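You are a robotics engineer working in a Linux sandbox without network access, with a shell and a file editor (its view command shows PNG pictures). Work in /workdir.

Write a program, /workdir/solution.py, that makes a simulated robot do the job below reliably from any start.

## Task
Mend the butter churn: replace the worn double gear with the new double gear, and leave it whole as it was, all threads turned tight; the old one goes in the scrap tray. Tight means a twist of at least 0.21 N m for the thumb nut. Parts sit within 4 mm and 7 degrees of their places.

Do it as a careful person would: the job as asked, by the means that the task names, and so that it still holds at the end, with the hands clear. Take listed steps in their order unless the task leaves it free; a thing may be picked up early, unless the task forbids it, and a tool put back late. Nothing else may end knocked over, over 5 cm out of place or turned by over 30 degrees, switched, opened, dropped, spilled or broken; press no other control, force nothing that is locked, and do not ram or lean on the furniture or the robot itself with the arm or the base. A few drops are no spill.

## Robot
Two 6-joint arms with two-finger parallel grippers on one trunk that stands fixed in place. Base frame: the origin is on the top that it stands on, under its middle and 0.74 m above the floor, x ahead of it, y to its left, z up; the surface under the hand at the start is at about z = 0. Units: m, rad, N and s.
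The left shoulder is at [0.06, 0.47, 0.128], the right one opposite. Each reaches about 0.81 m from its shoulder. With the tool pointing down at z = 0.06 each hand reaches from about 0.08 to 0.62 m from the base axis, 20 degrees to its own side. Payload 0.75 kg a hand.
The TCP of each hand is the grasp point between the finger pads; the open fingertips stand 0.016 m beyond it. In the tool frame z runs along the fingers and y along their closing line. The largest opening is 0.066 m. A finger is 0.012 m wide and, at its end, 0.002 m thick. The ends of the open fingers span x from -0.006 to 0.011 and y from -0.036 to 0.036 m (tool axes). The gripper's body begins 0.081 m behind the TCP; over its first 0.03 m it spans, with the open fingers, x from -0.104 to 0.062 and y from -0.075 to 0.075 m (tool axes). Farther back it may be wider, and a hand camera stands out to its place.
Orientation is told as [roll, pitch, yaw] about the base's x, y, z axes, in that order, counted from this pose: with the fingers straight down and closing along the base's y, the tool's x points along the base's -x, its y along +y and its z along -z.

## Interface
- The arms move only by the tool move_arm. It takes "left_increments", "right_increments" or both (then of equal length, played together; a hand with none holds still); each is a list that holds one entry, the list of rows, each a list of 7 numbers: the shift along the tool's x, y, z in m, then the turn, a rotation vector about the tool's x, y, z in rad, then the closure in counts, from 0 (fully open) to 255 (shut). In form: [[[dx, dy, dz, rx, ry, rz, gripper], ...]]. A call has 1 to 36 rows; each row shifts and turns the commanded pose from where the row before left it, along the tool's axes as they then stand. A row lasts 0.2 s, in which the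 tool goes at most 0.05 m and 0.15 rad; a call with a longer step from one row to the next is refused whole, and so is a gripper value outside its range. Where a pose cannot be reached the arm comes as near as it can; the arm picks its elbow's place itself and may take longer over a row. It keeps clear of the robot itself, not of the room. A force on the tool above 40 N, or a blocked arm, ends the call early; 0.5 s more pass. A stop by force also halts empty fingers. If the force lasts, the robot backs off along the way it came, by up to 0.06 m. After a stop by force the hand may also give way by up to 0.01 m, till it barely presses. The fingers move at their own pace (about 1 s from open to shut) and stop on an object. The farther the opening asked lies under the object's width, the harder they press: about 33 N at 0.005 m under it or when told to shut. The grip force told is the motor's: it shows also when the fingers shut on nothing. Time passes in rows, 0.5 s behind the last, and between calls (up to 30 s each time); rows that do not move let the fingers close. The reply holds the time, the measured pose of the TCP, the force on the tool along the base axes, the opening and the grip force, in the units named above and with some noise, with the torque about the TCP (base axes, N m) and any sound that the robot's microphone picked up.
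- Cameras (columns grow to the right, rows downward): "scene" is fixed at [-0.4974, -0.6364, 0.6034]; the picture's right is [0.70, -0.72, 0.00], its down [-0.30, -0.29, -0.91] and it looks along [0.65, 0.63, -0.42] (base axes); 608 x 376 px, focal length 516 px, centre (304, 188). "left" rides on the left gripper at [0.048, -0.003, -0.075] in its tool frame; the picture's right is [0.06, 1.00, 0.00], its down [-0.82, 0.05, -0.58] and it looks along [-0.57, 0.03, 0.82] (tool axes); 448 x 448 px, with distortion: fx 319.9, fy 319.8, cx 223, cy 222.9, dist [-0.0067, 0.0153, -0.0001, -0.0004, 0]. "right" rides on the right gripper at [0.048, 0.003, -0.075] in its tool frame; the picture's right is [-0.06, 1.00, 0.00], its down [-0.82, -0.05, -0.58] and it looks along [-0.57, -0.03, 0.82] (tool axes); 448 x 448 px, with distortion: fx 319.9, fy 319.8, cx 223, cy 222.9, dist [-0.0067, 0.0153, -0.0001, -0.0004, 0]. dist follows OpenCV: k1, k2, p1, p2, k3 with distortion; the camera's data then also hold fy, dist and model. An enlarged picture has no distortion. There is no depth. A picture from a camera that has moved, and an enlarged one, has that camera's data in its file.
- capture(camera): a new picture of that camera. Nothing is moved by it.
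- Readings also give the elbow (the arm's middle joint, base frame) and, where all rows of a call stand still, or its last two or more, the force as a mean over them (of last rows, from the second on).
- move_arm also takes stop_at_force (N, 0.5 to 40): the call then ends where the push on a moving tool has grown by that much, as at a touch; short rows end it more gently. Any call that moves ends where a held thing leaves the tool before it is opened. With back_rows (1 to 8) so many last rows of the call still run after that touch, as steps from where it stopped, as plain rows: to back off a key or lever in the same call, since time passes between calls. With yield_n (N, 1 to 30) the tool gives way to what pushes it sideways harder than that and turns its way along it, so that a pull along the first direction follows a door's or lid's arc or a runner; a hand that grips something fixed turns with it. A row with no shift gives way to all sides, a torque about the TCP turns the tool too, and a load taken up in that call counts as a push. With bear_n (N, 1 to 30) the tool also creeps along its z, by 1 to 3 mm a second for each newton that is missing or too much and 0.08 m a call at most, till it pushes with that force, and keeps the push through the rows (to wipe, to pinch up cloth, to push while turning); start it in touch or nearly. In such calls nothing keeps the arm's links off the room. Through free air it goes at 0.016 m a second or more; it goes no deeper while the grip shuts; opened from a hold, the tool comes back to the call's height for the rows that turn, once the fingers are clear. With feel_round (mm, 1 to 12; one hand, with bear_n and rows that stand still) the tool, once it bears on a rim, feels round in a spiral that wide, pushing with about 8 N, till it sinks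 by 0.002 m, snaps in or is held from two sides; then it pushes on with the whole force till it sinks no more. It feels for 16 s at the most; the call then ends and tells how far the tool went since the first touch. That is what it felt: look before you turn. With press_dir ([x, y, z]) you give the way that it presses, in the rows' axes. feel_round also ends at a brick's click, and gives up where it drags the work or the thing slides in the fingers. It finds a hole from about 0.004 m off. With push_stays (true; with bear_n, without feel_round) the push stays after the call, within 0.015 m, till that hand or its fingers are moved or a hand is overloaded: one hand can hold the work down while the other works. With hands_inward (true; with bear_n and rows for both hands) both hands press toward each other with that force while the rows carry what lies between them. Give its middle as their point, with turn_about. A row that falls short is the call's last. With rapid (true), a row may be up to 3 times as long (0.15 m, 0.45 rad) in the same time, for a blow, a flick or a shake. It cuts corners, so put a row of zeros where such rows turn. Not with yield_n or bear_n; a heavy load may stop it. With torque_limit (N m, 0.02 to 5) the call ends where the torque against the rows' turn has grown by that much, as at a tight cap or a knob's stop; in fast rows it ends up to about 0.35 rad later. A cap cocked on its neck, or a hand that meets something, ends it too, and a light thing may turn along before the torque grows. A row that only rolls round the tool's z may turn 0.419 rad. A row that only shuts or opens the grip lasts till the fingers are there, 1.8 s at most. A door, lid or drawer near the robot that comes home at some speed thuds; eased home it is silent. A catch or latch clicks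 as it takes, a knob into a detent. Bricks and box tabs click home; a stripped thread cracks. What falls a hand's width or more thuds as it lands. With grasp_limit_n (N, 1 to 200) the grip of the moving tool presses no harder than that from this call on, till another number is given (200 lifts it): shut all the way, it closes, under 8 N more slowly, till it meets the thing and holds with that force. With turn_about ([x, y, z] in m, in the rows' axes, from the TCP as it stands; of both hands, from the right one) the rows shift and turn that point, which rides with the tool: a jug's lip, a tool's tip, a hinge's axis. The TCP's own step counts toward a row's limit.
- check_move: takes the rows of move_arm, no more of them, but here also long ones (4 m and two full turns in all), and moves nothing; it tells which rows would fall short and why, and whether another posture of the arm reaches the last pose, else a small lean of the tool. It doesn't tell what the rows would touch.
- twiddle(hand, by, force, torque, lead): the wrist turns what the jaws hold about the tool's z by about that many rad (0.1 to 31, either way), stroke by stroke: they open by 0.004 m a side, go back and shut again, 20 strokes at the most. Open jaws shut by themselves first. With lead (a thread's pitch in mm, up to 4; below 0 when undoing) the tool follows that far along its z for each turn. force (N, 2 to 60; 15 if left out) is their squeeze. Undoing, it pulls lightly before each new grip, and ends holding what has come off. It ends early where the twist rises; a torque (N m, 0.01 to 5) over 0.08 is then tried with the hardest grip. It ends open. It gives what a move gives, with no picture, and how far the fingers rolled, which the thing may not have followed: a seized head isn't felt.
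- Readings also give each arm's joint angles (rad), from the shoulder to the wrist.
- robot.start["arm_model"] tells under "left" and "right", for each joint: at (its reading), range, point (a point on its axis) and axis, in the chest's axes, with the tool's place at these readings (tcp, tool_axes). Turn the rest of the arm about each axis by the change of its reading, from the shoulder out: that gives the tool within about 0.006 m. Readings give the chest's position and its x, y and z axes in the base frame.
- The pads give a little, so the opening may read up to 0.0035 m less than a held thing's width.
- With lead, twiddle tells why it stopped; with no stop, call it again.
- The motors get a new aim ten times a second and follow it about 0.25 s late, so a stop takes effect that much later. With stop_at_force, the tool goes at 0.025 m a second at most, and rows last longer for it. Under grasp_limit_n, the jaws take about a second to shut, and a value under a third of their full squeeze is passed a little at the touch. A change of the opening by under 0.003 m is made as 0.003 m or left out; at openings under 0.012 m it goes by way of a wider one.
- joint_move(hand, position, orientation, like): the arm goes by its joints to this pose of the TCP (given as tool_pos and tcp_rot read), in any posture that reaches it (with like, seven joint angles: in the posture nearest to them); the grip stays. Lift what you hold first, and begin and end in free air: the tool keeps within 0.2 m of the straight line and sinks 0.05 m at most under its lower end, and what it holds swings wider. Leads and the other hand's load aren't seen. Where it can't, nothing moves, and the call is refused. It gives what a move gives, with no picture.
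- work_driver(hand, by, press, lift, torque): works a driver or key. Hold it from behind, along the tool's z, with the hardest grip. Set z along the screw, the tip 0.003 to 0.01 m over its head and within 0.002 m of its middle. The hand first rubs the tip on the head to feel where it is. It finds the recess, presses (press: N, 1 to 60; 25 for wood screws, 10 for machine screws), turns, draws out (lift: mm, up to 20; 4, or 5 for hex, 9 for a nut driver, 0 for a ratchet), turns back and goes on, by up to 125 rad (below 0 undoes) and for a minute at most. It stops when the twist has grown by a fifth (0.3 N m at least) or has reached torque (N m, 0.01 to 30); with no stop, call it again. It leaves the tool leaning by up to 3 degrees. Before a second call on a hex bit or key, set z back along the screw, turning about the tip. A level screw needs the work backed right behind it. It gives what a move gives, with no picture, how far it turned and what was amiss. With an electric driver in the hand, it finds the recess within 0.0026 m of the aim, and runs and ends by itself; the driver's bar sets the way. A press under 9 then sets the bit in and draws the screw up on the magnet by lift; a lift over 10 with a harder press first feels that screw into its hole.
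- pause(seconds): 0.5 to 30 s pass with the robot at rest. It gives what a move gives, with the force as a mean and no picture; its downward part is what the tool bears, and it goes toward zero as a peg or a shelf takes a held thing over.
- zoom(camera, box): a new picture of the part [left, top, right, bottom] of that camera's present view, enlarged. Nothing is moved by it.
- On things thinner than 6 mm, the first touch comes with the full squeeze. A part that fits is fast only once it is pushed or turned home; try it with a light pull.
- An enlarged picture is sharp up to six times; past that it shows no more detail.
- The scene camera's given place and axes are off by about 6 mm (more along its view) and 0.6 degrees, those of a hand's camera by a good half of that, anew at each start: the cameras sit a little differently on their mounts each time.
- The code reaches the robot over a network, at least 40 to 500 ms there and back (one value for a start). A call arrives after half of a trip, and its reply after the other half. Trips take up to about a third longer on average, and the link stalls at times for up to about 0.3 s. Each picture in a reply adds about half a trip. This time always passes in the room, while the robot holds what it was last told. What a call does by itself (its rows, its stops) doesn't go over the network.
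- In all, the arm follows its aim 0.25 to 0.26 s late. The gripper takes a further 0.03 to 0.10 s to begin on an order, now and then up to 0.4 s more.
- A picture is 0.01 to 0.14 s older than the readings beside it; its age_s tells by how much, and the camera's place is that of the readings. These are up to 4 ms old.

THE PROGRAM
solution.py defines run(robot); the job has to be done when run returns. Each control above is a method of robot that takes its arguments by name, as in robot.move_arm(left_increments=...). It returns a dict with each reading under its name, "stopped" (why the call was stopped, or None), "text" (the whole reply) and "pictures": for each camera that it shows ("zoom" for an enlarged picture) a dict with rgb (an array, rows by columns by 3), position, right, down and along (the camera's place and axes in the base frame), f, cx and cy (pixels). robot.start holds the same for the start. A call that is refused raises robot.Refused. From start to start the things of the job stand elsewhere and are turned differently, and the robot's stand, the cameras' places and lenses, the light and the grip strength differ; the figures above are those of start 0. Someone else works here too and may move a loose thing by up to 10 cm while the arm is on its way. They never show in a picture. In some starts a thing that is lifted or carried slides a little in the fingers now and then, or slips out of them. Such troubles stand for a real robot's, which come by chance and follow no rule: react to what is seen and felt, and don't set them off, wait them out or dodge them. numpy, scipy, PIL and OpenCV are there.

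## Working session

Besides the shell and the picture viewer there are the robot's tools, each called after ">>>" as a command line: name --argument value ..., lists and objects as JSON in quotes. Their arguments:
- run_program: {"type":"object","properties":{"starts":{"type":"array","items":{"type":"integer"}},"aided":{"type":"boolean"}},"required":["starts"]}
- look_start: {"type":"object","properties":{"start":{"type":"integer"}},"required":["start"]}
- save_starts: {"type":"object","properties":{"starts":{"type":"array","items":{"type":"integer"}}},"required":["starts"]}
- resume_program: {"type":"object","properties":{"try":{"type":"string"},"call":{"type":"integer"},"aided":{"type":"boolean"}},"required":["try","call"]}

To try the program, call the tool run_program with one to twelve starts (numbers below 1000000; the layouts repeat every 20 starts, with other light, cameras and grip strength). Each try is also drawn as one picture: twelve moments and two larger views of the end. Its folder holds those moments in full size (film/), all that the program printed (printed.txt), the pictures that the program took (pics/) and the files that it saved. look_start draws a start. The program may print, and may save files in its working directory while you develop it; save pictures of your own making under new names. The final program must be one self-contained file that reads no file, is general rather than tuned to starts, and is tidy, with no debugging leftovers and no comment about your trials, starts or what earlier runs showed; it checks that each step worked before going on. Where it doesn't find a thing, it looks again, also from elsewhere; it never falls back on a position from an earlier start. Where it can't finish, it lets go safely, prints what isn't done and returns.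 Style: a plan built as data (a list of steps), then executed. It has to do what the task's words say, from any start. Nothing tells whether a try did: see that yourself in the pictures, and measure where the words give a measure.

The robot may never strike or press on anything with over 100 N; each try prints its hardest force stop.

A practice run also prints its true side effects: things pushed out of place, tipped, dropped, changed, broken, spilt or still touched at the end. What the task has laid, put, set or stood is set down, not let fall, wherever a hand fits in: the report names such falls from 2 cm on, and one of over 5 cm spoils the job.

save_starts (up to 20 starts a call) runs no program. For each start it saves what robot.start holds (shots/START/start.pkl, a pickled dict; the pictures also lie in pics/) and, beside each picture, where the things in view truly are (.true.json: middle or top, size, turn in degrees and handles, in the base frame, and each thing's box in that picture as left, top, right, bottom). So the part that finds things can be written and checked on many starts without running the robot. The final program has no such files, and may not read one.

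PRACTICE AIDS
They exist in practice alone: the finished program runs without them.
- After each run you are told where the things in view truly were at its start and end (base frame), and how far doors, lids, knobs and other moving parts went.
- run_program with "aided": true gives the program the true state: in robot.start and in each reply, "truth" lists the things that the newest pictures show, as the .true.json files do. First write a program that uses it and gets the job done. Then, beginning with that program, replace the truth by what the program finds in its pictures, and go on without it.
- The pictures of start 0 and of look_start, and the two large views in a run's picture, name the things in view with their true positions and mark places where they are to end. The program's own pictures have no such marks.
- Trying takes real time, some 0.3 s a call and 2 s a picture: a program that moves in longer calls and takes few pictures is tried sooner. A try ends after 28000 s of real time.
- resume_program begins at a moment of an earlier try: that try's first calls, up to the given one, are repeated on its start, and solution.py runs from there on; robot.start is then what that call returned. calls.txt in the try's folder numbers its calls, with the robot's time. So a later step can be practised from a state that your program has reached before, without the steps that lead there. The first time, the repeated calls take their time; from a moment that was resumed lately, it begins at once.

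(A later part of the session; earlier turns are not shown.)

```bash
cd /workdir && cat src/c_vision.py src/e_room.py
```

```text
# ---------------------------------------------------------------- pictures

TINTS = dict(red=(4, 16, .4), brass=(40, 16, .5), blue=(215, 30, .3))  # hue, its spread, least saturation


class View:
    """A picture with its camera, whose pose T has x to the right, y down and z along the view."""

    def __init__(self, picture):
        self.rgb = picture['rgb']
        self.size = np.array(self.rgb.shape[1::-1])
        axes = np.array([picture['right'], picture['down'], picture['along']], float).T
        self.T = pose(picture['position'], Rotation.from_matrix(axes).as_matrix())
        self.focal = np.array([picture['f'], picture.get('fy', picture['f'])], float)
        self.centre = np.array([picture['cx'], picture['cy']], float) - .5
        self.lens = np.array(picture.get('dist', np.zeros(5)), float)
        self.tone = np.sqrt(self.blurred(0.7) + 8)
        self.balance = np.ones(3, np.float32)

    def blurred(self, sigma):
        return cv2.GaussianBlur(self.rgb.astype(np.float32), (0, 0), sigma)

    @property
    def eye(self):
        return self.T[:3, 3]

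    def project(self, P):
        """Pixels of world points; those behind the camera land far outside the picture."""
        local = apply(inv(self.T), np.atleast_2d(P))
        xy = local[:, :2] / np.maximum(local[:, 2:], 1e-3)
        xy[local[:, 2] < 0.02] = 9
        r2 = np.minimum((xy ** 2).sum(1, keepdims=True), 1.5)
        k1, k2, p1, p2, k3 = self.lens
        bent = xy * (1 + r2 * (k1 + r2 * (k2 + r2 * k3)) + 2 * xy @ [[p2], [p1]]) + r2 * [p2, p1]
        return bent * self.focal + self.centre

    def shows(self, pixels, margin=0):
        return ((pixels >= margin) & (pixels <= self.size - 1 - margin)).all(1)

    def at_height(self, pixels, z):
        """Where the sight lines through these pixels come down to height z."""
        K = np.array([[self.focal[0], 0, self.centre[0]], [0, self.focal[1], self.centre[1]], [0, 0, 1]])
        xy = cv2.undistortPoints(np.asarray(pixels, float).reshape(-1, 1, 2), K, self.lens).reshape(-1, 2)
        rays = np.c_[xy, np.ones(len(xy))] @ self.T[:3, :3].T
        return self.eye + rays * ((z - self.eye[2]) / np.minimum(rays[:, 2], -1e-3))[:, None]

    @cached_property
    def tints(self):
        hue, sat, light = cv2.split(cv2.cvtColor(self.blurred(1) * self.balance, cv2.COLOR_RGB2HSV))
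        return {name: (np.abs(wrapped(hue - middle, 360)) < spread) & (sat > least) & (light > 30)
                for name, (middle, spread, least) in TINTS.items()}

    @cached_property
    def patches(self):
        """The masks of the large patches of plain colour."""
        light = np.log(self.blurred(1.2) + 12)
        slope = np.hypot(*map(contrast, slopes_of(light)))
        plain = ndimage.binary_closing((slope < .016) & (light.mean(-1) > 4), np.ones((2, 2)))
        labels, _ = ndimage.label(ndimage.distance_transform_edt(plain) > 11)
        cores = [labels == k for k in np.flatnonzero(np.bincount(labels.flat) > 4000) if k]
        return [plain & (ndimage.distance_transform_edt(~core) < 16) for core in cores]

    @cached_property
    def bare(self):
        """Where the table shows, with nothing on it."""
        grey = [mask for mask in self.patches if np.ptp(np.log(np.median(self.rgb[mask], 0) * self.balance)) < .15]
        return np.any([np.zeros(self.rgb.shape[:2], bool), *grey], axis=0)

    def cover(self, items, margin):
        """The part of the picture that items take up, widened by so many pixels."""
        mask = np.zeros(self.rgb.shape[:2], np.uint8)
        for shape, T in items:
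            for solid in shape.solids:
                P = apply(T, solid.corners)
                fill(mask, self.project(P[(P - self.eye) @ self.T[:3, 2] > .02]))
        return ndimage.distance_transform_edt(mask == 0) <= margin if mask.any() else mask > 0

    @cached_property
    def ridges(self):
        """For each of eight directions, how much more edge runs across it at a pixel than round about."""
        dx, dy = slopes_of(self.tone)
        slopes = np.array([contrast(dx * np.cos(a) + dy * np.sin(a)) for a in np.arange(8) * np.pi / 8], np.float32)
        maps = sureness(slopes) * (slopes / (slopes.max(0) + 1e-6)) ** 8
        maps = [cv2.dilate(m, np.ones((3, 3))) for m in maps]
        return [cv2.GaussianBlur(m, (0, 0), 1.5) - cv2.GaussianBlur(m, (0, 0), 8) for m in maps]

    def unhidden(self, P, items):
        clear = self.shows(self.project(P), 1)
        for shape, T in items:
            clear[clear] = ~shape.hides(apply(inv(T), self.eye), apply(inv(T), P[clear]))
        return clear

    def skins(self, items, others=()):
        """For each tinted item, the mask of its tint and the pixels at which that should show."""
        for shape, T in items:
            if shape.tint:
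                P = apply(T, shape.skin)
                yield self.tints[shape.tint], self.project(P[self.unhidden(P, [*items, *others])]).round().astype(int)

    def tint_share(self, items, others=()):
        hits = [mask[v, u] for mask, pixels in self.skins(items, others) for u, v in pixels]
        return np.mean(hits) if hits else 1.

    def across(self, P, D):
        """The pixels of edge points and the directions across the edges there."""
        pixels = self.project(P)
        return pixels, unit(self.project(P + 1e-4 * D) - pixels)[:, ::-1] * [-1, 1]

    def edges(self, items, others=(), spacing=3.):
        """Points and tangents of the edges that show of items, which are pairs of shape and pose."""
        points, tangents, lifted = [], [], []
        for shape, T in items:
            sight = apply(inv(T), self.eye) - shape.points
            front = (sight * shape.normals).sum(1) > 0
            i = np.flatnonzero((front != ((sight * shape.other_normals).sum(1) > 0)) | (shape.sharp & front))
            P, D = apply(T, shape.points[i]), shape.tangents[i] @ T[:3, :3].T
            pixels = self.project(P)
            span = length(self.project(P + D * shape.lengths[i, None]) - pixels) * self.shows(pixels, 4)
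            pick = np.diff(np.floor(np.r_[0, np.cumsum(span)] / spacing)) > 0
            i = i[pick]
            outward = unit(shape.normals[i] + shape.other_normals[i])
            points.append(P[pick])
            tangents.append(D[pick])
            lifted.append(apply(T, shape.points[i] + 0.3 * MM * unit(sight[i]) + 0.1 * MM * outward))
        clear = self.unhidden(np.vstack(lifted), [*items, *others])
        return np.vstack(points)[clear], np.vstack(tangents)[clear]

    def steps_across(self, pixels, normals, reach):
        """Where the picture changes most along short lines across the edges, and how sharply."""
        offsets = np.arange(-reach - 1, reach + 1.01, .5)
        tones = 0
        for k in (-1, 0, 1):
            line = (pixels + k * normals[:, ::-1] * [1, -1])[:, None] + offsets[:, None] * normals[:, None]
            tones = tones + cv2.remap(self.tone, line.astype(np.float32), None, cv2.INTER_CUBIC,
                                      borderMode=cv2.BORDER_REPLICATE)
        slope = contrast((tones[:, 2:] - tones[:, :-2]) / 3)
        before, here, after = slope[:, :-2], slope[:, 1:-1], slope[:, 2:]
        peak = np.where((here > before) & (here >= after) & (here > .12), here, 0)
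        place = offsets[2:-2] + np.clip(.25 * (before - after) / np.minimum(before - 2 * here + after, -1e-9), -.5, .5)
        best = np.argsort(-peak, axis=1)[:, :6]
        return np.take_along_axis(place, best, 1), np.take_along_axis(sureness(peak), best, 1)


def fill(mask, corners):
    if len(corners):
        cv2.fillConvexPoly(mask, cv2.convexHull(corners.round().astype(np.int32)), 1)


def slopes_of(image):
    return [cv2.Sobel(image, -1, *order, scale=1 / 8) for order in ((1, 0), (0, 1))]


def contrast(change):
    grey = change.mean(-1, keepdims=True)
    return np.sqrt(grey[..., 0] ** 2 + 4 * ((change - grey) ** 2).mean(-1))


def sureness(slope):
    return slope ** 2 / (slope ** 2 + .35 ** 2)


@dataclass
class Match:
    """A fitted pose, the share and number of edge points that agree, and the weight of the evidence."""
    T: np.ndarray
    score: float = 0.
    count: int = 0
    weight: np.ndarray = None


def match(view, items, guess, others=(), slack=(5 * MM, 2 * DEG), blurs=(4, 2, 1, .7), pivot=None, start=None):
    """Fits a rigid group (shapes with their poses within it) to the edges in a picture.

    slack says how far the pose may lie from the guess: a shift and a turn, or all six figures.
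    """
    T = guess if start is None else start
    pivot = items[0][0].middle if pivot is None else pivot
    prior = np.diag(np.repeat(np.asarray(slack, float), 6 // len(slack)) ** -2.)
    for blur in blurs:
        centre = apply(T, pivot)
        P, D = view.edges([(shape, T @ place) for shape, place in items], others, 3. if blur < 3 else 5.)
        if len(P) < 12:
            return Match(T)
        pixels, normals = view.across(P, D)
        shift = np.stack([((view.project(P + 1e-5 * e) - pixels) * normals).sum(1) * 1e5 for e in np.eye(3)], 1)
        J = np.c_[shift, np.cross(P - centre, shift)]
        place, strength = view.steps_across(pixels, normals, int(3 * blur + 2))
        gone, d = gap(T, guess, pivot), np.zeros(6)
        for _ in range(10):
            miss = place - (J @ d)[:, None]
            w = strength * np.exp(-.5 * (miss / blur) ** 2)
            w /= (w.sum(1, keepdims=True) + .15) * 4 * blur ** 2
            weight = (J.T * w.sum(1)) @ J
            d += np.linalg.solve(weight + prior, J.T @ (w * miss).sum(1) - prior @ (gone + d))
        T = nudged(T, d, centre)
    agree = ((strength > .15) & (np.abs(miss) < 1)).any(1)
    return Match(T, agree.mean(), int(agree.sum()), weight)


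def slid(view, items, guess, others, reach):
    """Slides the group over the table, by up to reach pixels, to where its edges and tints agree best."""
    placed = [(shape, guess @ place) for shape, place in items]
    pixels, normals = view.across(*view.edges(placed, others, 4.))
    if len(pixels) < 12:
        return -1, guess
    ways = np.round(np.arctan2(normals[:, 1], normals[:, 0]) * 8 / np.pi).astype(int) % 8

    def total(image, pixels):
        image = np.pad(image.astype(np.float32), reach)
        return sum(image[v:v + 2 * reach + 1, u:u + 2 * reach + 1] for u, v in pixels)

    merit = sum(total(view.ridges[k], pixels[ways == k].round().astype(int)) for k in range(8)) / (len(pixels) + 20)
    skins = list(view.skins(placed, others))
    merit = merit + sum(total(*skin) for skin in skins) * .3 / (sum(len(p) for _, p in skins) + 5)
    v, u = np.unravel_index(merit.argmax(), merit.shape)
    centre = apply(guess, items[0][0].middle)
    there = view.at_height(view.project(centre) + [u - reach, v - reach], centre[2])[0]
    return merit.max(), pose(there - centre) @ guess


def search(view, items, guesses, others, reach, slack, tries=3):
    """The best fit near any of several rough guesses."""
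    starts = sorted((slid(view, items, guess, others, reach) for guess in guesses), key=lambda s: -s[0])
    fits = [match(view, items, T, others, slack, (3, 2, 2, 1, .7)) for _, T in starts[:tries]]
    for fit in fits:
        fit.score *= view.tint_share([(shape, fit.T @ place) for shape, place in items], others) ** .5
    return max(fits, key=lambda fit: fit.score)


def blobs(view, mask, around, z, area):
    """The patches of a mask that are roughly as large as area, each as a doubt and the spot under its middle.

    The patches are taken to lie at height z. The doubt is least for one of that very size that is ringed by around.
    """
    labels, _ = ndimage.label(ndimage.binary_closing(mask, np.ones((7, 7))))
    found = []
    for patch in (labels == k for k in 1 + np.flatnonzero(np.bincount(labels.flat)[1:] > 60)):
        P = view.at_height(np.argwhere(patch).mean(0)[::-1] + [[0, 0], [1, 0], [0, 1]], z)
        size = patch.sum() * length(np.cross(P[1] - P[0], P[2] - P[0])) / area
        if .2 < size < 6:
            inner = np.pad(ndimage.binary_fill_holes(patch), 8)
            ring = ndimage.binary_dilation(inner, iterations=8) & ~ndimage.binary_dilation(inner, iterations=4)
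            doubt = abs(np.log(size)) + 4 * (1 - np.pad(around, 8)[ring].mean()) + 3 * length(P[0] - view.eye)
            found.append((doubt, P[0] * [1, 1, 0]))
    return found

# ---------------------------------------------------------------- the room

CELL = 10 * MM
TALLEST = 0.28   # what stands on the table unrecognised is taken to be as high as the leaflet,
STEEPEST = 2.8   # and to rise from its front edge as steeply
ROOMY = 25 * MM  # more clearance than this is of no further use


class Room:
    """A map of the table: where it has been seen to be bare, and where something else stands."""

    CORNER, SIZE = np.array([-.3, -.8, 0]), np.array([100, 160, 1])

    def __init__(self, hands):
        self.cells = self.CORNER + CELL * np.moveaxis(np.indices(self.SIZE), 0, -1)[:, :, 0]
        self.body = [(TRUNK, pose()), *((ARM_BASE, pose(hand.shoulder * [1, 1, 0])) for hand in hands)]
        self.bare = np.zeros(self.SIZE[:2], bool)
        self.table, self.strange = self.bare.copy(), self.bare.copy()

    def index(self, P):
        """The row and column of the cell under each point."""
        return np.clip(((P - self.CORNER) / CELL).round().astype(int), 0, self.SIZE - 1)[..., :2]

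    def at(self, layer, P):
        return layer[tuple(np.moveaxis(self.index(P), -1, 0))]

    def footprint(self, outlines, margin):
        mask = np.zeros(self.SIZE[:2], np.uint8)
        for P in outlines:
            fill(mask, self.index(P)[:, ::-1])
        return widened(mask > 0, margin)

    def chart(self, views, items):
        """Maps the table from pictures of it; items are the things on it that have been recognised."""
        self.bare[:] = False
        for view in views:
            pixels = view.project(self.cells.reshape(-1, 3))
            shown = view.shows(pixels)
            u, v = pixels[shown].round().astype(int).T
            self.bare.reshape(-1)[shown] |= view.bare[v, u]
        labels, _ = ndimage.label(self.bare)
        self.bare = labels == 1 + np.bincount(labels[labels > 0] - 1, minlength=1).argmax()
        self.table = self.footprint([self.cells[self.bare]], 0)
        feet = [apply(T, shape.corners[shape.corners[:, 2] < .05]) for shape, T in items + self.body]
        self.bare |= self.footprint(feet, 3 * CELL) & self.table
        labels, _ = ndimage.label(ndimage.binary_opening(self.table & ~self.bare, np.ones((3, 3))))
        large = (labels > 0) & (np.bincount(labels.flat)[labels] * CELL ** 2 > .02)
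        self.strange = ~widened(~widened(large, .08), .08)

    def obstacles(self, items):
        """Points on all that a hand could run into."""
        rise = ndimage.maximum_filter1d(STEEPEST * CELL * np.cumsum(self.strange, axis=0), 9, axis=1)
        top = np.minimum(rise, TALLEST) * self.strange
        foot = ndimage.minimum_filter(top, 3)
        walls = [self.cells[self.strange & (foot < z + .01) & (z < top + .01)] + z * UP
                 for z in np.arange(0, TALLEST + .01, .02)]
        return cKDTree(np.vstack([*walls, *(apply(T, shape.dots) for shape, T in items + self.body)]))

    def free(self, items):
        """How far each cell is from anything that isn't bare table."""
        feet = [apply(T, shape.corners[shape.corners[:, 2] < .06]) for shape, T in items + self.body]
        return CELL * ndimage.distance_transform_edt(self.bare & ~self.strange & ~self.footprint(feet, 0))


def widened(mask, margin):
    return CELL * ndimage.distance_transform_edt(~mask) <= margin if mask.any() else mask


class Envelope:
    """Balls that stand for a hand with what it holds, to tell how far it stays from the obstacles."""

    def __init__(self, hand, obstacles, opening, load=()):
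        self.hand, self.obstacles = hand, obstacles
        fingers = np.vstack([apply(T, np.vstack([shape.dots, shape.corners])) for shape, T in fingers_at(opening)])
        near = np.vstack([fingers, *(apply(T, shape.dots) for shape, T in load)])
        self.balls = np.vstack([np.c_[near, np.zeros(len(near))], np.c_[GRIPPER.dots[::3], np.full(len(GRIPPER.dots[::3]), .01)]])

    def clearance_of(self, P, radii):
        return min(ROOMY, (self.obstacles.query(P, distance_upper_bound=ROOMY + np.max(radii))[0] - radii).min())

    def of_tool(self, T):
        return self.clearance_of(apply(T, self.balls[:, :3]), self.balls[:, 3])

    def of_arm(self, q):
        """The clearance of the hand and of the links that lead to it."""
        _, joints, _ = self.hand.chain.links(q + self.hand.bias[:6])
        links = np.vstack([np.linspace(joints[a], joints[b], 10) for a, b in ((1, 2), (2, 4), (4, 5))])
        links = links[length(links - self.hand.shoulder) > .15]
        return min(self.of_tool(self.hand.forward(q)), self.clearance_of(links, .04))
```

```bash
cd /workdir && cat src/f_senses.py dev/dev.py dev/p3.py dev/p2.py dev/mk.sh dev/show.sh dev/v.py; ls runs
```

```text
# ---------------------------------------------------------------- knowing where things are

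SURE = .62   # the share of a thing's edges that have to show where they should
SLACK = dict(loose=np.r_[4 * MM, 4 * MM, 2 * MM, .7 * DEG, .7 * DEG, 3 * DEG],
             seated=np.r_[1 * MM, 1 * MM, 2 * MM, .7 * DEG, .7 * DEG, 3 * DEG],
             held=(2 * MM, 1.5 * DEG), churn=(4 * MM, 1 * DEG), wide=(6 * MM, 4 * DEG), unknown=(15 * MM, 5 * DEG))
SURVEY = [(.16, 10), (.2, 45), (.32, 50), (.32, 80), (.16, 75), (.18, 115)]   # distance and bearing from the shoulder
SIGHTINGS = [(.26, 0, 0), (.24, 70, 0), (.24, -70, .03), (.24, 0, .12)]   # distance, turn and lean for calibrating
HIGH = .36


class Scene:
    """Keeps track of the things, finds them in pictures and moves the hands about between them."""

    def __init__(self, robot):
        self.hands = [Hand(robot, side) for side in ('left', 'right')]
        self.things = things_of_the_job()
        self.churn, self.tray = self.things['churn'], self.things['scrap tray']
        self.room = Room(self.hands)
        self.busy = None

    def group(self, thing):
        return [other for other in self.things.values() if other.on is thing] + [thing]

    def items(self, but=()):
        """Shape and pose of all things whose place is known."""
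        lost = [member for thing in self.things.values() if thing.place is None for member in self.group(thing)]
        return [thing.item for thing in self.things.values() if thing not in [*but, *lost]]

    # -- getting about

    def envelope(self, hand, but=(), opening=None):
        load = self.group(hand)[:-1]
        return Envelope(hand, self.room.obstacles(self.items([*but, *load])), opening or hand.opening,
                        [(part.shape, part.place) for part in load])

    def high_posture(self, hand, distance, angle):
        inward = -np.sign(hand.shoulder[1])
        return hand.posture(pose(hand.shoulder * [1, 1, 0]) @ yawed(inward * angle * DEG)
                            @ pose([distance, 0, HIGH], FINGERS_DOWN))

    def travel(self, hand, q):
        """Brings a hand to a posture by the lowest way that is clear, with the other hand out of the way."""
        if q is None:
            raise Failed(f'the {hand.side} hand does not reach')
        if self.busy not in (None, hand):
            self.rest()
        self.busy, envelope = hand, self.envelope(hand)
        routes = []
        for height in [*np.arange(max(hand.T[2, 3], hand.forward(q)[2, 3]), HIGH, .025), HIGH]:
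            up, across, down = hand.route(q, height)
            routes.append((min(map(envelope.of_arm, across)) - .01 * height, up + across + down))
            if routes[-1][0] > .75 * ROOMY:
                break
        if not hand.follow(max(routes, key=lambda pair: pair[0])[1]):
            raise Failed(f'the {hand.side} hand was stopped on its way')

    def rest(self):
        if self.busy:
            self.travel(self.busy, self.high_posture(self.busy, .2, 0))
        self.busy = None

    def look_at(self, hand, point, distance, turn=0., lean=0.):
        envelope = self.envelope(hand)
        self.travel(hand, next((q for q in hand.vantages(point, distance, turn, lean)
                                if envelope.of_arm(q) > 15 * MM), None))
        return hand.look()

    def other(self, hand):
        return self.hands[hand is self.hands[0]]

    def nearest(self, point):
        return sorted(self.hands, key=lambda hand: length(hand.shoulder - point))

    def survey(self):
        """Pictures of the whole table, taken as they are asked for."""
        for hand, place in product(self.hands, SURVEY):
            self.travel(hand, self.high_posture(hand, *place))
            yield hand.look()

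    # -- seeing

    def parted(self, view, thing):
        """A thing with all that is on it, as a rigid group, and all else that may hide it."""
        group = self.group(thing)
        return ([(member.shape, pose() if member is thing else member.place) for member in group],
                self.items(but=group) + view.fingers)

    def see(self, view, thing):
        """Tells whether a thing is about where it is thought to be, and if so notes just where."""
        rigid, others = self.parted(view, thing)
        kind = ('churn' if thing is self.churn else 'loose' if thing.on is None
                else 'held' if thing.on in self.hands else 'seated')
        guess = thing.T if kind == 'held' else righted(thing.T, rigid[0][0].middle)
        found = match(view, rigid, guess, others, SLACK[kind], (3, 2, 1, .7))
        if found.score < .75:
            turns = np.arange(4) * thing.period / 4 if 0 < thing.period < 1 else [0]
            guesses = [guess @ yawed(turn) for turn in turns]
            if kind == 'held':
                pads, line = apply(thing.on.T, PADS), thing.on.T[:3, 1]
                guesses += [nudged(guess, np.r_[0, 0, 0, line * swing * DEG], pads) for swing in range(-28, 29, 8)]
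            again = search(view, rigid, guesses, others, 30, SLACK['wide'])
            found = again if again.score > found.score + .1 else found
        if found.score > SURE:
            thing.put(found.T, thing.on)
        return found.score > SURE

    def recognise(self, view, thing, spot, yaws=None):
        """The best fit of a thing that stands near a spot on the table, turned any way."""
        rigid, others = self.parted(view, thing)
        if yaws is None:
            yaws = np.arange(0, thing.period, min(12 * DEG, thing.period / 4)) if thing.period else [0]
        if thing is not self.churn:
            guesses = [pose(spot + z * UP) @ yawed(yaw) @ pose(-thing.shape.middle * [1, 1, 0])
                       for yaw in yaws for z in (-.007, 0, .007)]
            return search(view, rigid, guesses, others, 40, (8 * MM, 2 * DEG), tries=5)
        plain = [item for item in rigid if item[0] in (PLATE, BRIDGE, NUT, CRANK)]
        guesses = [pose(spot + z * UP) @ yawed(yaw) for yaw in yaws for z in (-.012, .012)]
        rough = search(view, plain, guesses, others, 40, SLACK['unknown'], tries=4)
        fits = [match(view, rigid, rough.T @ yawed(yaw), others, (4 * MM, 2 * DEG), (3, 2, 1, .7)) for yaw in (0, np.pi)]
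        return max(fits, key=lambda fit: fit.score)

    def spots(self, views, thing):
        """Places on the table where pictures show what may be the thing, each with its picture, the likeliest first."""
        shape, found = PLATE if thing is self.churn else thing.shape, []
        for view in views:
            if shape.tint in ('red', 'blue'):
                mask, around = view.tints[shape.tint], ~view.cover(view.fingers, 2)
            else:
                mask, around = self.unexplained(view, thing), view.bare
            for doubt, spot in blobs(view, mask, around, shape.middle[2], ConvexHull(shape.corners[:, :2]).volume):
                if length(self.nearest(spot)[0].shoulder - spot) < .65:
                    found.append((doubt, spot, view))
        return [entry[1:] for entry in sorted(found, key=lambda entry: entry[0])]

    def unexplained(self, view, thing):
        pixels = np.moveaxis(np.indices(view.rgb.shape[:2])[::-1], 0, -1)
        open_table = ndimage.binary_erosion(self.room.table & ~self.room.strange, iterations=2)
        mask = self.room.at(open_table, view.at_height(pixels, 0)).reshape(pixels.shape[:2])
        mask &= ~view.bare & ~view.cover(self.items(but=[thing]) + self.room.body + view.fingers, 9)
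        return ndimage.binary_opening(mask, np.ones((7, 7)))

    def views_round(self, point):
        for hand, (distance, turn) in product(self.nearest(point), ((.33, 0), (.33, 90), (.33, -90))):
            if length(hand.shoulder - point) < .7:
                yield self.look_at(hand, point, distance, turn * DEG)

    def find(self, thing, views=()):
        """Looks for a thing in the given pictures, round its last place, and then all over the table."""
        height = (PLATE if thing is self.churn else thing.shape).middle[2] * UP
        nearby = () if thing.place is None else self.views_round(thing.T[:3, 3] * [1, 1, 0] + height)
        distance = .13 + .6 * length(np.ptp(thing.shape.corners[:, :2], axis=0))
        tried = []
        for batch in chain([views], ([view] for view in chain(nearby, self.survey()))):
            for spot, _ in self.spots(batch, thing)[:4]:
                visits = sum(length(spot - other) < .03 for other in tried)
                if visits < 2:
                    tried.append(spot)
                    view = self.look_at(self.nearest(spot)[0], spot + height, distance, visits * 80 * DEG)
                    closer = [other for other, _ in self.spots([view], thing) if length(other - spot) < .05]
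                    found = self.recognise(view, thing, closer[0] if closer else spot)
                    if found.score > SURE + .05:
                        return thing.put(found.T, None)
        raise Failed(f'the {thing.name} is not to be found')

    # -- first look

    def look_round(self):
        """Finds the things, maps the table and learns how the arms and cameras differ from their readings."""
        views = list(self.survey())
        for hand in self.hands:
            own = [view for view in views if view.hand is hand]
            hand.find_balance(own)
            if not any(hand.find_mount(view) for view in own[::-1]):
                raise Failed(f'the {hand.side} camera does not show its fingers')
        views = [view.hand.place(view) for view in views]
        self.find_churn(views)
        self.room.chart(views, self.items())
        views = [view.hand.place(view) for view in views + self.calibrate()]
        self.room.chart(views, self.items())
        self.find(self.tray, views)
        self.room.chart(views, self.items())
        self.find(self.things['new gear'], views)
        self.room.chart(views, self.items())

    def find_churn(self, views):
        """Finds the churn without going near it, for the readings are still rough."""
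        again = (entry for view in self.survey() for entry in self.spots([view], self.churn))
        for spot, view in chain(self.spots(views, self.churn), again):
            found = self.recognise(view, self.churn, spot, np.arange(0, np.pi, 10 * DEG))
            if found.score > SURE + .05:
                return self.churn.put(levelled(found.T), None)
        raise Failed('the churn is not to be found')

    def calibrate(self):
        """Lets each hand look at the churn from several sides, and returns the pictures."""
        calibration, views = Calibration(self.hands, PLATE.middle), []
        for hand in self.nearest(self.churn.T[:3, 3]):
            count = 0
            for distance, turn, lean in SIGHTINGS * 2:
                view = self.look_at(hand, apply(self.churn.T, .16 * UP), distance, turn * DEG, lean)
                views.append(view)
                here, yaws = self.churn.T[:3, 3] * [1, 1, 0], yaw_of(self.churn.T) + np.array([-6, 0, 6]) * DEG
                spots = [here] + [spot for spot, _ in self.spots([view], self.churn) if length(spot - here) < .12]
                fits = (self.recognise(view, self.churn, spot, yaws) for spot in spots)
                found = next((fit for fit in fits if fit.score > SURE + .05), None)
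                if found:
                    self.churn.put(levelled(calibration.add(view, found)), None)
                    count += 1
                if count == len(SIGHTINGS):
                    break
            if count < 2:
                raise Failed(f'the {hand.side} camera does not make out the churn')
        return views


# ================================================================ DEV
import pickle, time, os, sys, traceback
from PIL import Image
np.set_printoptions(precision=2, suppress=True, linewidth=200)
LOG, MOVES, DEV = [], [], dict(step='', job=None)
def dump(): pickle.dump(LOG, open('log.pkl', 'wb')); pickle.dump(MOVES, open('moves.pkl', 'wb'))
def notes(r): return [l for l in r['text'].split('\n') if not l.startswith(('left_', 'right_', 'chest', 'clock', 'truth')) and 'joints allow' not in l]
def truth(r, name): return [x for x in r.get('truth', []) if x['name'] == name]
def mmdeg(d): return np.r_[d[:3] * 1e3, np.degrees(d[3:])]
def caller(k=2):
    f = sys._getframe(k); names = []
    while f and len(names) < 3 and f.f_code.co_name not in ('carry_out', 'run2'):
        if not f.f_code.co_name.startswith(('_', '<')) and f.f_code.co_name not in ('follow',): names.append(f.f_code.co_name)
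        f = f.f_back
    return '<'.join(names)
_send = Hand.send
def _logged(self, rows, **how):
    e = dict(side=self.side, q0=self.q.copy(), aim=self.aim.copy(), sag=self.sag.copy(), rows=np.array(rows), how=how, bias=self.bias.copy(), who=caller(), step=DEV['step'])
    ok = _send(self, rows, **how); r = self.reply
    e.update(q=self.q.copy(), ok=ok, t=r['clock'], F=self.reading('contact_force'), M=self.reading('moment'), w=self.opening); MOVES.append(e)
    miss = mmdeg(gap(self.T, DEV.pop('goal'))) if 'goal' in DEV else ''
    n = ' | '.join(x[:110] for x in notes(r) if not x.startswith('stops so far')).replace('the force on the tool changed by as much as was asked; the commanded pose now lie', 'F')
    print('    %s #%d t%.0f %s p' % (self.side[0], self.robot._n, r['clock'], e['who']), self.T[:3, 3] * 1e3, 'r%.2f' % self.q[5], 'miss', miss, 'F', e['F'], 'Mz %.2f w%.1f' % (e['M'][2], self.opening * 1e3), n)
    return ok
Hand.send = _logged
_follow = Hand.follow
def _f(self, path, *a, **k):
    DEV['goal'] = self.forward(path[-1]); return _follow(self, path, *a, **k)
Hand.follow = _f
def state(job):
    nm = lambda on: None if on is None else getattr(on, 'name', None) or on.side
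    return dict(hands=[{k: copy(getattr(h, k)) for k in ('bias', 'mount', 'balance', 'aim', 'sag', 'closure', 'q', 'opening')} for h in job.hands],
                things={n: (nm(t.on), copy(t.place)) for n, t in job.things.items()}, room={k: getattr(job.room, k).copy() for k in ('bare', 'table', 'strange')}, busy=nm(job.busy), reserved={p.name: T.copy() for p, T in job.reserved.items()})
def restore(job, s, pose_too=False):
    by = lambda n: None if n is None else job.things.get(n) or job.hands[n == 'right']
    for h, d in zip(job.hands, s['hands']):
        for k, v in d.items():
            if pose_too or k not in ('q', 'opening'): setattr(h, k, copy(v))
    for n, (on, place) in s['things'].items():
        job.things[n].on, job.things[n].place = by(on), copy(place)
    for k, v in s.get('room', {}).items(): setattr(job.room, k, v.copy())
    job.busy = by(s['busy']); job.reserved = {by(n): T for n, T in s.get('reserved', {}).items()}
_look = Hand.look
def _l(self):
    v = _look(self); v.no = len(LOG); s = state(DEV['job']); s.pop('room')
    LOG.append(dict(tag=DEV['step'], who=caller(), side=self.side, rgb=v.rgb, T=v.T, focal=v.focal, centre=v.centre, lens=v.lens, fingers=[T for _, T in v.fingers], q=v.q, state=s, fits=[], call=self.robot._n))
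    return v
Hand.look = _l
_see = Scene.see
def _s(self, view, thing):
    before = thing.T.copy(); DEV['fits'] = []; ok = _see(self, view, thing)
    print('  see[%d]' % view.no, thing.name, ok, ' '.join('%.2f/%d' % (m.score, m.count) for m in DEV['fits']), 'change', mmdeg(gap(thing.T, before, PLATE.middle if thing is self.churn else (0, 0, 0))),
          *(('place', mmdeg(gap(thing.place, getattr(thing, 'seat', np.eye(4))))) if thing.on is self.churn else ('tilt %.1f z %.1f' % (tilt_of(thing.T) / DEG, thing.T[2, 3] * 1e3),)))
    LOG[view.no]['fits'].append((thing.name, thing.T.copy(), ok)); return ok
Scene.see = _s
_match, _search = match, search
def match(*a, **k):
    m = _match(*a, **k)
    if not DEV.get('in'): DEV.setdefault('fits', []).append(m)
    return m
def search(*a, **k):
    DEV['in'] = True; m = _search(*a, **k); DEV['in'] = False; DEV.setdefault('fits', []).append(m); return m
_rec = Scene.recognise
def _r(self, view, thing, spot, yaws=None):
    DEV['fits'] = []; f = _rec(self, view, thing, spot, yaws)
    print('  recognise[%d]' % view.no, thing.name, spot * 1e3, ' '.join('%.2f/%d' % (m.score, m.count) for m in DEV['fits']), f.T[:3, 3] * 1e3, 'yaw %.1f tilt %.1f' % (yaw_of(f.T) / DEG, tilt_of(f.T) / DEG))
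    LOG[view.no]['fits'].append((thing.name, f.T.copy(), f.score > SURE)); return f
Scene.recognise = _r
def draw(view, items, others=(), scale=1):
    im = cv2.resize(view.rgb, None, fx=scale, fy=scale, interpolation=cv2.INTER_CUBIC)
    for k, it in enumerate(items):
        P, _ = view.edges([it], [x for j, x in enumerate(items) if j != k] + list(others), 3.0)
        for u, v in (view.project(P) + .5) * scale - .5:
            cv2.circle(im, (int(round(u * 16)), int(round(v * 16))), 8, [(0, 255, 0), (0, 255, 255), (255, 0, 255), (0, 0, 255), (255, 255, 0)][k % 5], -1, cv2.LINE_AA, 4)
    return im
_Job_init = Job.__init__
def _ji(self, robot):
    _Job_init(self, robot); DEV['job'] = self
    if RESUME:
        restore(self, pickle.load(open(RESUME, 'rb')))
Job.__init__ = _ji
_carry = carry_out
def carry_out(job, *step):
    DEV['step'] = ' '.join(step); t = time.time(); c = time.process_time(); n = job.hands[0].robot._n
    pickle.dump(state(job), open('state_%04d.pkl' % n, 'wb'))
    print('==', DEV['step'], 'from call', n)
    ok = _carry(job, *step); print('   done', ok, 'real %.0f cpu %.0f' % (time.time() - t, time.process_time() - c))
    if step[0] == 'look_round': print('bias', *[np.r_[np.degrees(h.bias[:6]), mmdeg(h.bias[6:])] for h in job.hands], *[(n, t.T[:3, 3] * 1e3, round(yaw_of(t.T) / DEG)) for n, t in job.things.items() if t.on is None and t.place is not None], sep='\n   ')
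    pickle.dump(state(job), open('state_%04d.pkl' % job.hands[0].robot._n, 'wb')); dump(); return ok
RESUME = None
_run = run
class Tee:
    def __init__(s, f): s.f = f
    def write(s, x): s.f.write(x); s.f.flush()
    def flush(s): pass
def run(robot):
    sys.stdout = Tee(open('out.txt', 'w'))
    if RESUME: robot.start = dict(robot.start, pictures=pickle.load(open(os.path.dirname(RESUME) + '/start.pkl', 'rb'))['pictures'])
    pickle.dump(dict(robot.start), open('start.pkl', 'wb'))
    try: _run(robot)
    except Exception: traceback.print_exc(file=sys.stdout); raise
    finally:
        dump(); sys.stdout = sys.__stdout__
        print(''.join(l for l in open('out.txt') if not l.startswith((' ', '==', 'bias')))[-900:])
RESUME='/workdir/runs/021_start43/state_0048.pkl'
def tr(hand, tag):
    r = hand.robot.capture(camera=hand.side); n = [x for x in truth(r, 'thumb nut') if length(np.array(x['centre'])[:2] - hand.T[:2, 3]) < .03]
    print('TRUTH', tag, n if tag == 'first' else [(x['yaw'], x['centre'][2]) for x in n], [x['yaw'] for x in truth(r, 'gear bridge')], 'roll %.0f' % (hand.q[5] / DEG), 'grip', hand.reading('grip_force'))
def steps(hand, a, n):
    out = []
    for _ in range(n):
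        hand.send(hand.roll(a)); out.append('%.3f:%.2f' % (hand.q[5], hand.reading('moment')[2]))
    print('STEPS', *out)
def exp(self):
    nut = self.things['second nut']; hand = self.reach_for(nut)
    self.regrip(hand, nut, 0, 200); tr(hand, 'first')
    steps(hand, -.012, 7); tr(hand, 'undone a bit')
    hand.send(hand.roll(-1.5)); tr(hand, 'undone')
    for k in range(3):
        hand.send(hand.roll(1.6 if k == 0 else .5, rate=.05), torque_limit=.35); print('TEXT', notes(hand.reply), hand.reading('moment')); tr(hand, 'tight %d' % k)
    self.regrip(hand, nut, 0, 200); tr(hand, 'regrip')
    steps(hand, -.012, 7); tr(hand, 'undone a bit')
    hand.send(hand.roll(-1.5)); tr(hand, 'undone')
    r = hand.robot.twiddle(hand='right', by=3, force=30, torque=.3, lead=1.25); hand.note(r); hand.forget_aim(); print('TEXT', notes(r)); tr(hand, 'twiddled')
    self.regrip(hand, nut, 0, 200); tr(hand, 'regrip')
    steps(hand, -.012, 7); tr(hand, 'undone a bit')
    hand.grip(nut.opening)
Job.exp = exp
PLAN = [('exp',)]
RESUME='/workdir/runs/021_start43/state_0221.pkl'
PLAN=PLAN[PLAN.index(('lay_aside','crank gear')):]
#!/bin/sh
cd /workdir && cat src/[a-z]_*.py dev/dev.py dev/$1.py > solution.py && python3 -c "import solution; solution.run"
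#!/bin/sh
# show.sh run from to
sed -n "/== $2/,/== ${3:-NONE}/p" runs/$1/out.txt | sed 's/  */ /g; s/\[ /[/g; s/ \]/]/g; s/stopped in row \([0-9]*\) ([a-z]* hand): the force on the tool changed.*/STOP\1/; s/<insert<fit//; s/<insert<screw_on//; s/<screw_on//' | cut -c1-${W:-190}
"""usage: v.py rundir cols size idx... : montage of logged views with fits drawn (idx may be a:b)"""
exec(open('/workdir/dev/lib.py').read())
def loadrun(d):
    class FakeRobot:
        class Refused(Exception): pass
        _n = 0
    r = FakeRobot(); r.start = pickle.load(open(d + '/start.pkl', 'rb'))
    return Job(r), pickle.load(open(d + '/log.pkl', 'rb'))
def getview(job, L, k):
    e = L[k]; restore(job, e['state'], True); v = logview(e); v.hand = job.hands[e['side'] == 'right']; v.q = e['q']; v.opening = v.hand.opening; v.balance = v.hand.balance; v.no = 0
    if not LOG: LOG.append(dict(fits=[]))
    return v
def mapim(room, items=()):
    im = np.zeros(room.bare.shape + (3,), np.uint8); im[room.table] = 70; im[room.bare] = 200; im[room.strange] = (im[room.strange] * .4 + [150, 0, 0]).astype(np.uint8)
    im = cv2.resize(im, None, fx=5, fy=5, interpolation=cv2.INTER_NEAREST)
    for shape, T in list(items) + room.body:
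        for p in apply(T, shape.dots): cv2.circle(im, tuple(int(x) for x in ((p - room.CORNER) / CELL * 5 + 2)[[1, 0]]), 1, (0, 0, 255), -1)
    return im[::-1, ::-1].copy()
if __name__ == '__main__':
    job, L = loadrun(sys.argv[1]); ims = []
    idx = [k for a in sys.argv[4:] for k in (range(*map(int, a.split(':'))) if ':' in a else [int(a)]) if k < len(L)]
    for k in idx:
        v = getview(job, L, k); items = []
        for name, T, ok in L[k]['fits']:
            t = job.things[name]; t.put(T, t.on)
        seen = {m.name: m for name, T, ok in L[k]['fits'] for m in job.group(job.things[name])}
        sc = 2 if int(sys.argv[3]) > 448 else 1
        im = draw(v, [m.item for m in seen.values()] + (job.room.body if os.environ.get('BODY') else []), v.fingers, sc) if not os.environ.get('RAW') else v.rgb.copy()
        cv2.putText(im, '%d %s' % (k, L[k]['tag']), (4, 20 * sc), 0, .6 * sc, (255, 255, 0), 2); ims.append(im)
    save(ims, int(sys.argv[2]), int(sys.argv[3]))
002_start1
003_start17
004_start17
005_start8
006_start16
007_start17
008_start16
008_start4
009_start17
010_start10
010_start13
010_start19
010_start2
011_start2
012_start2
013_start2
014_start2
014_start22
015_start2
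015_start6
016_start2
016_start6
017_start24
017_start8
018_start1
018_start12
018_start21
018_start5
019_start5
019_start8
020_start40
020_start41
020_start42
020_start43
020_start44
020_start46
020_start47
020_start49
020_start50
020_start51
021_start41
021_start43
022_start43
023_start43
```

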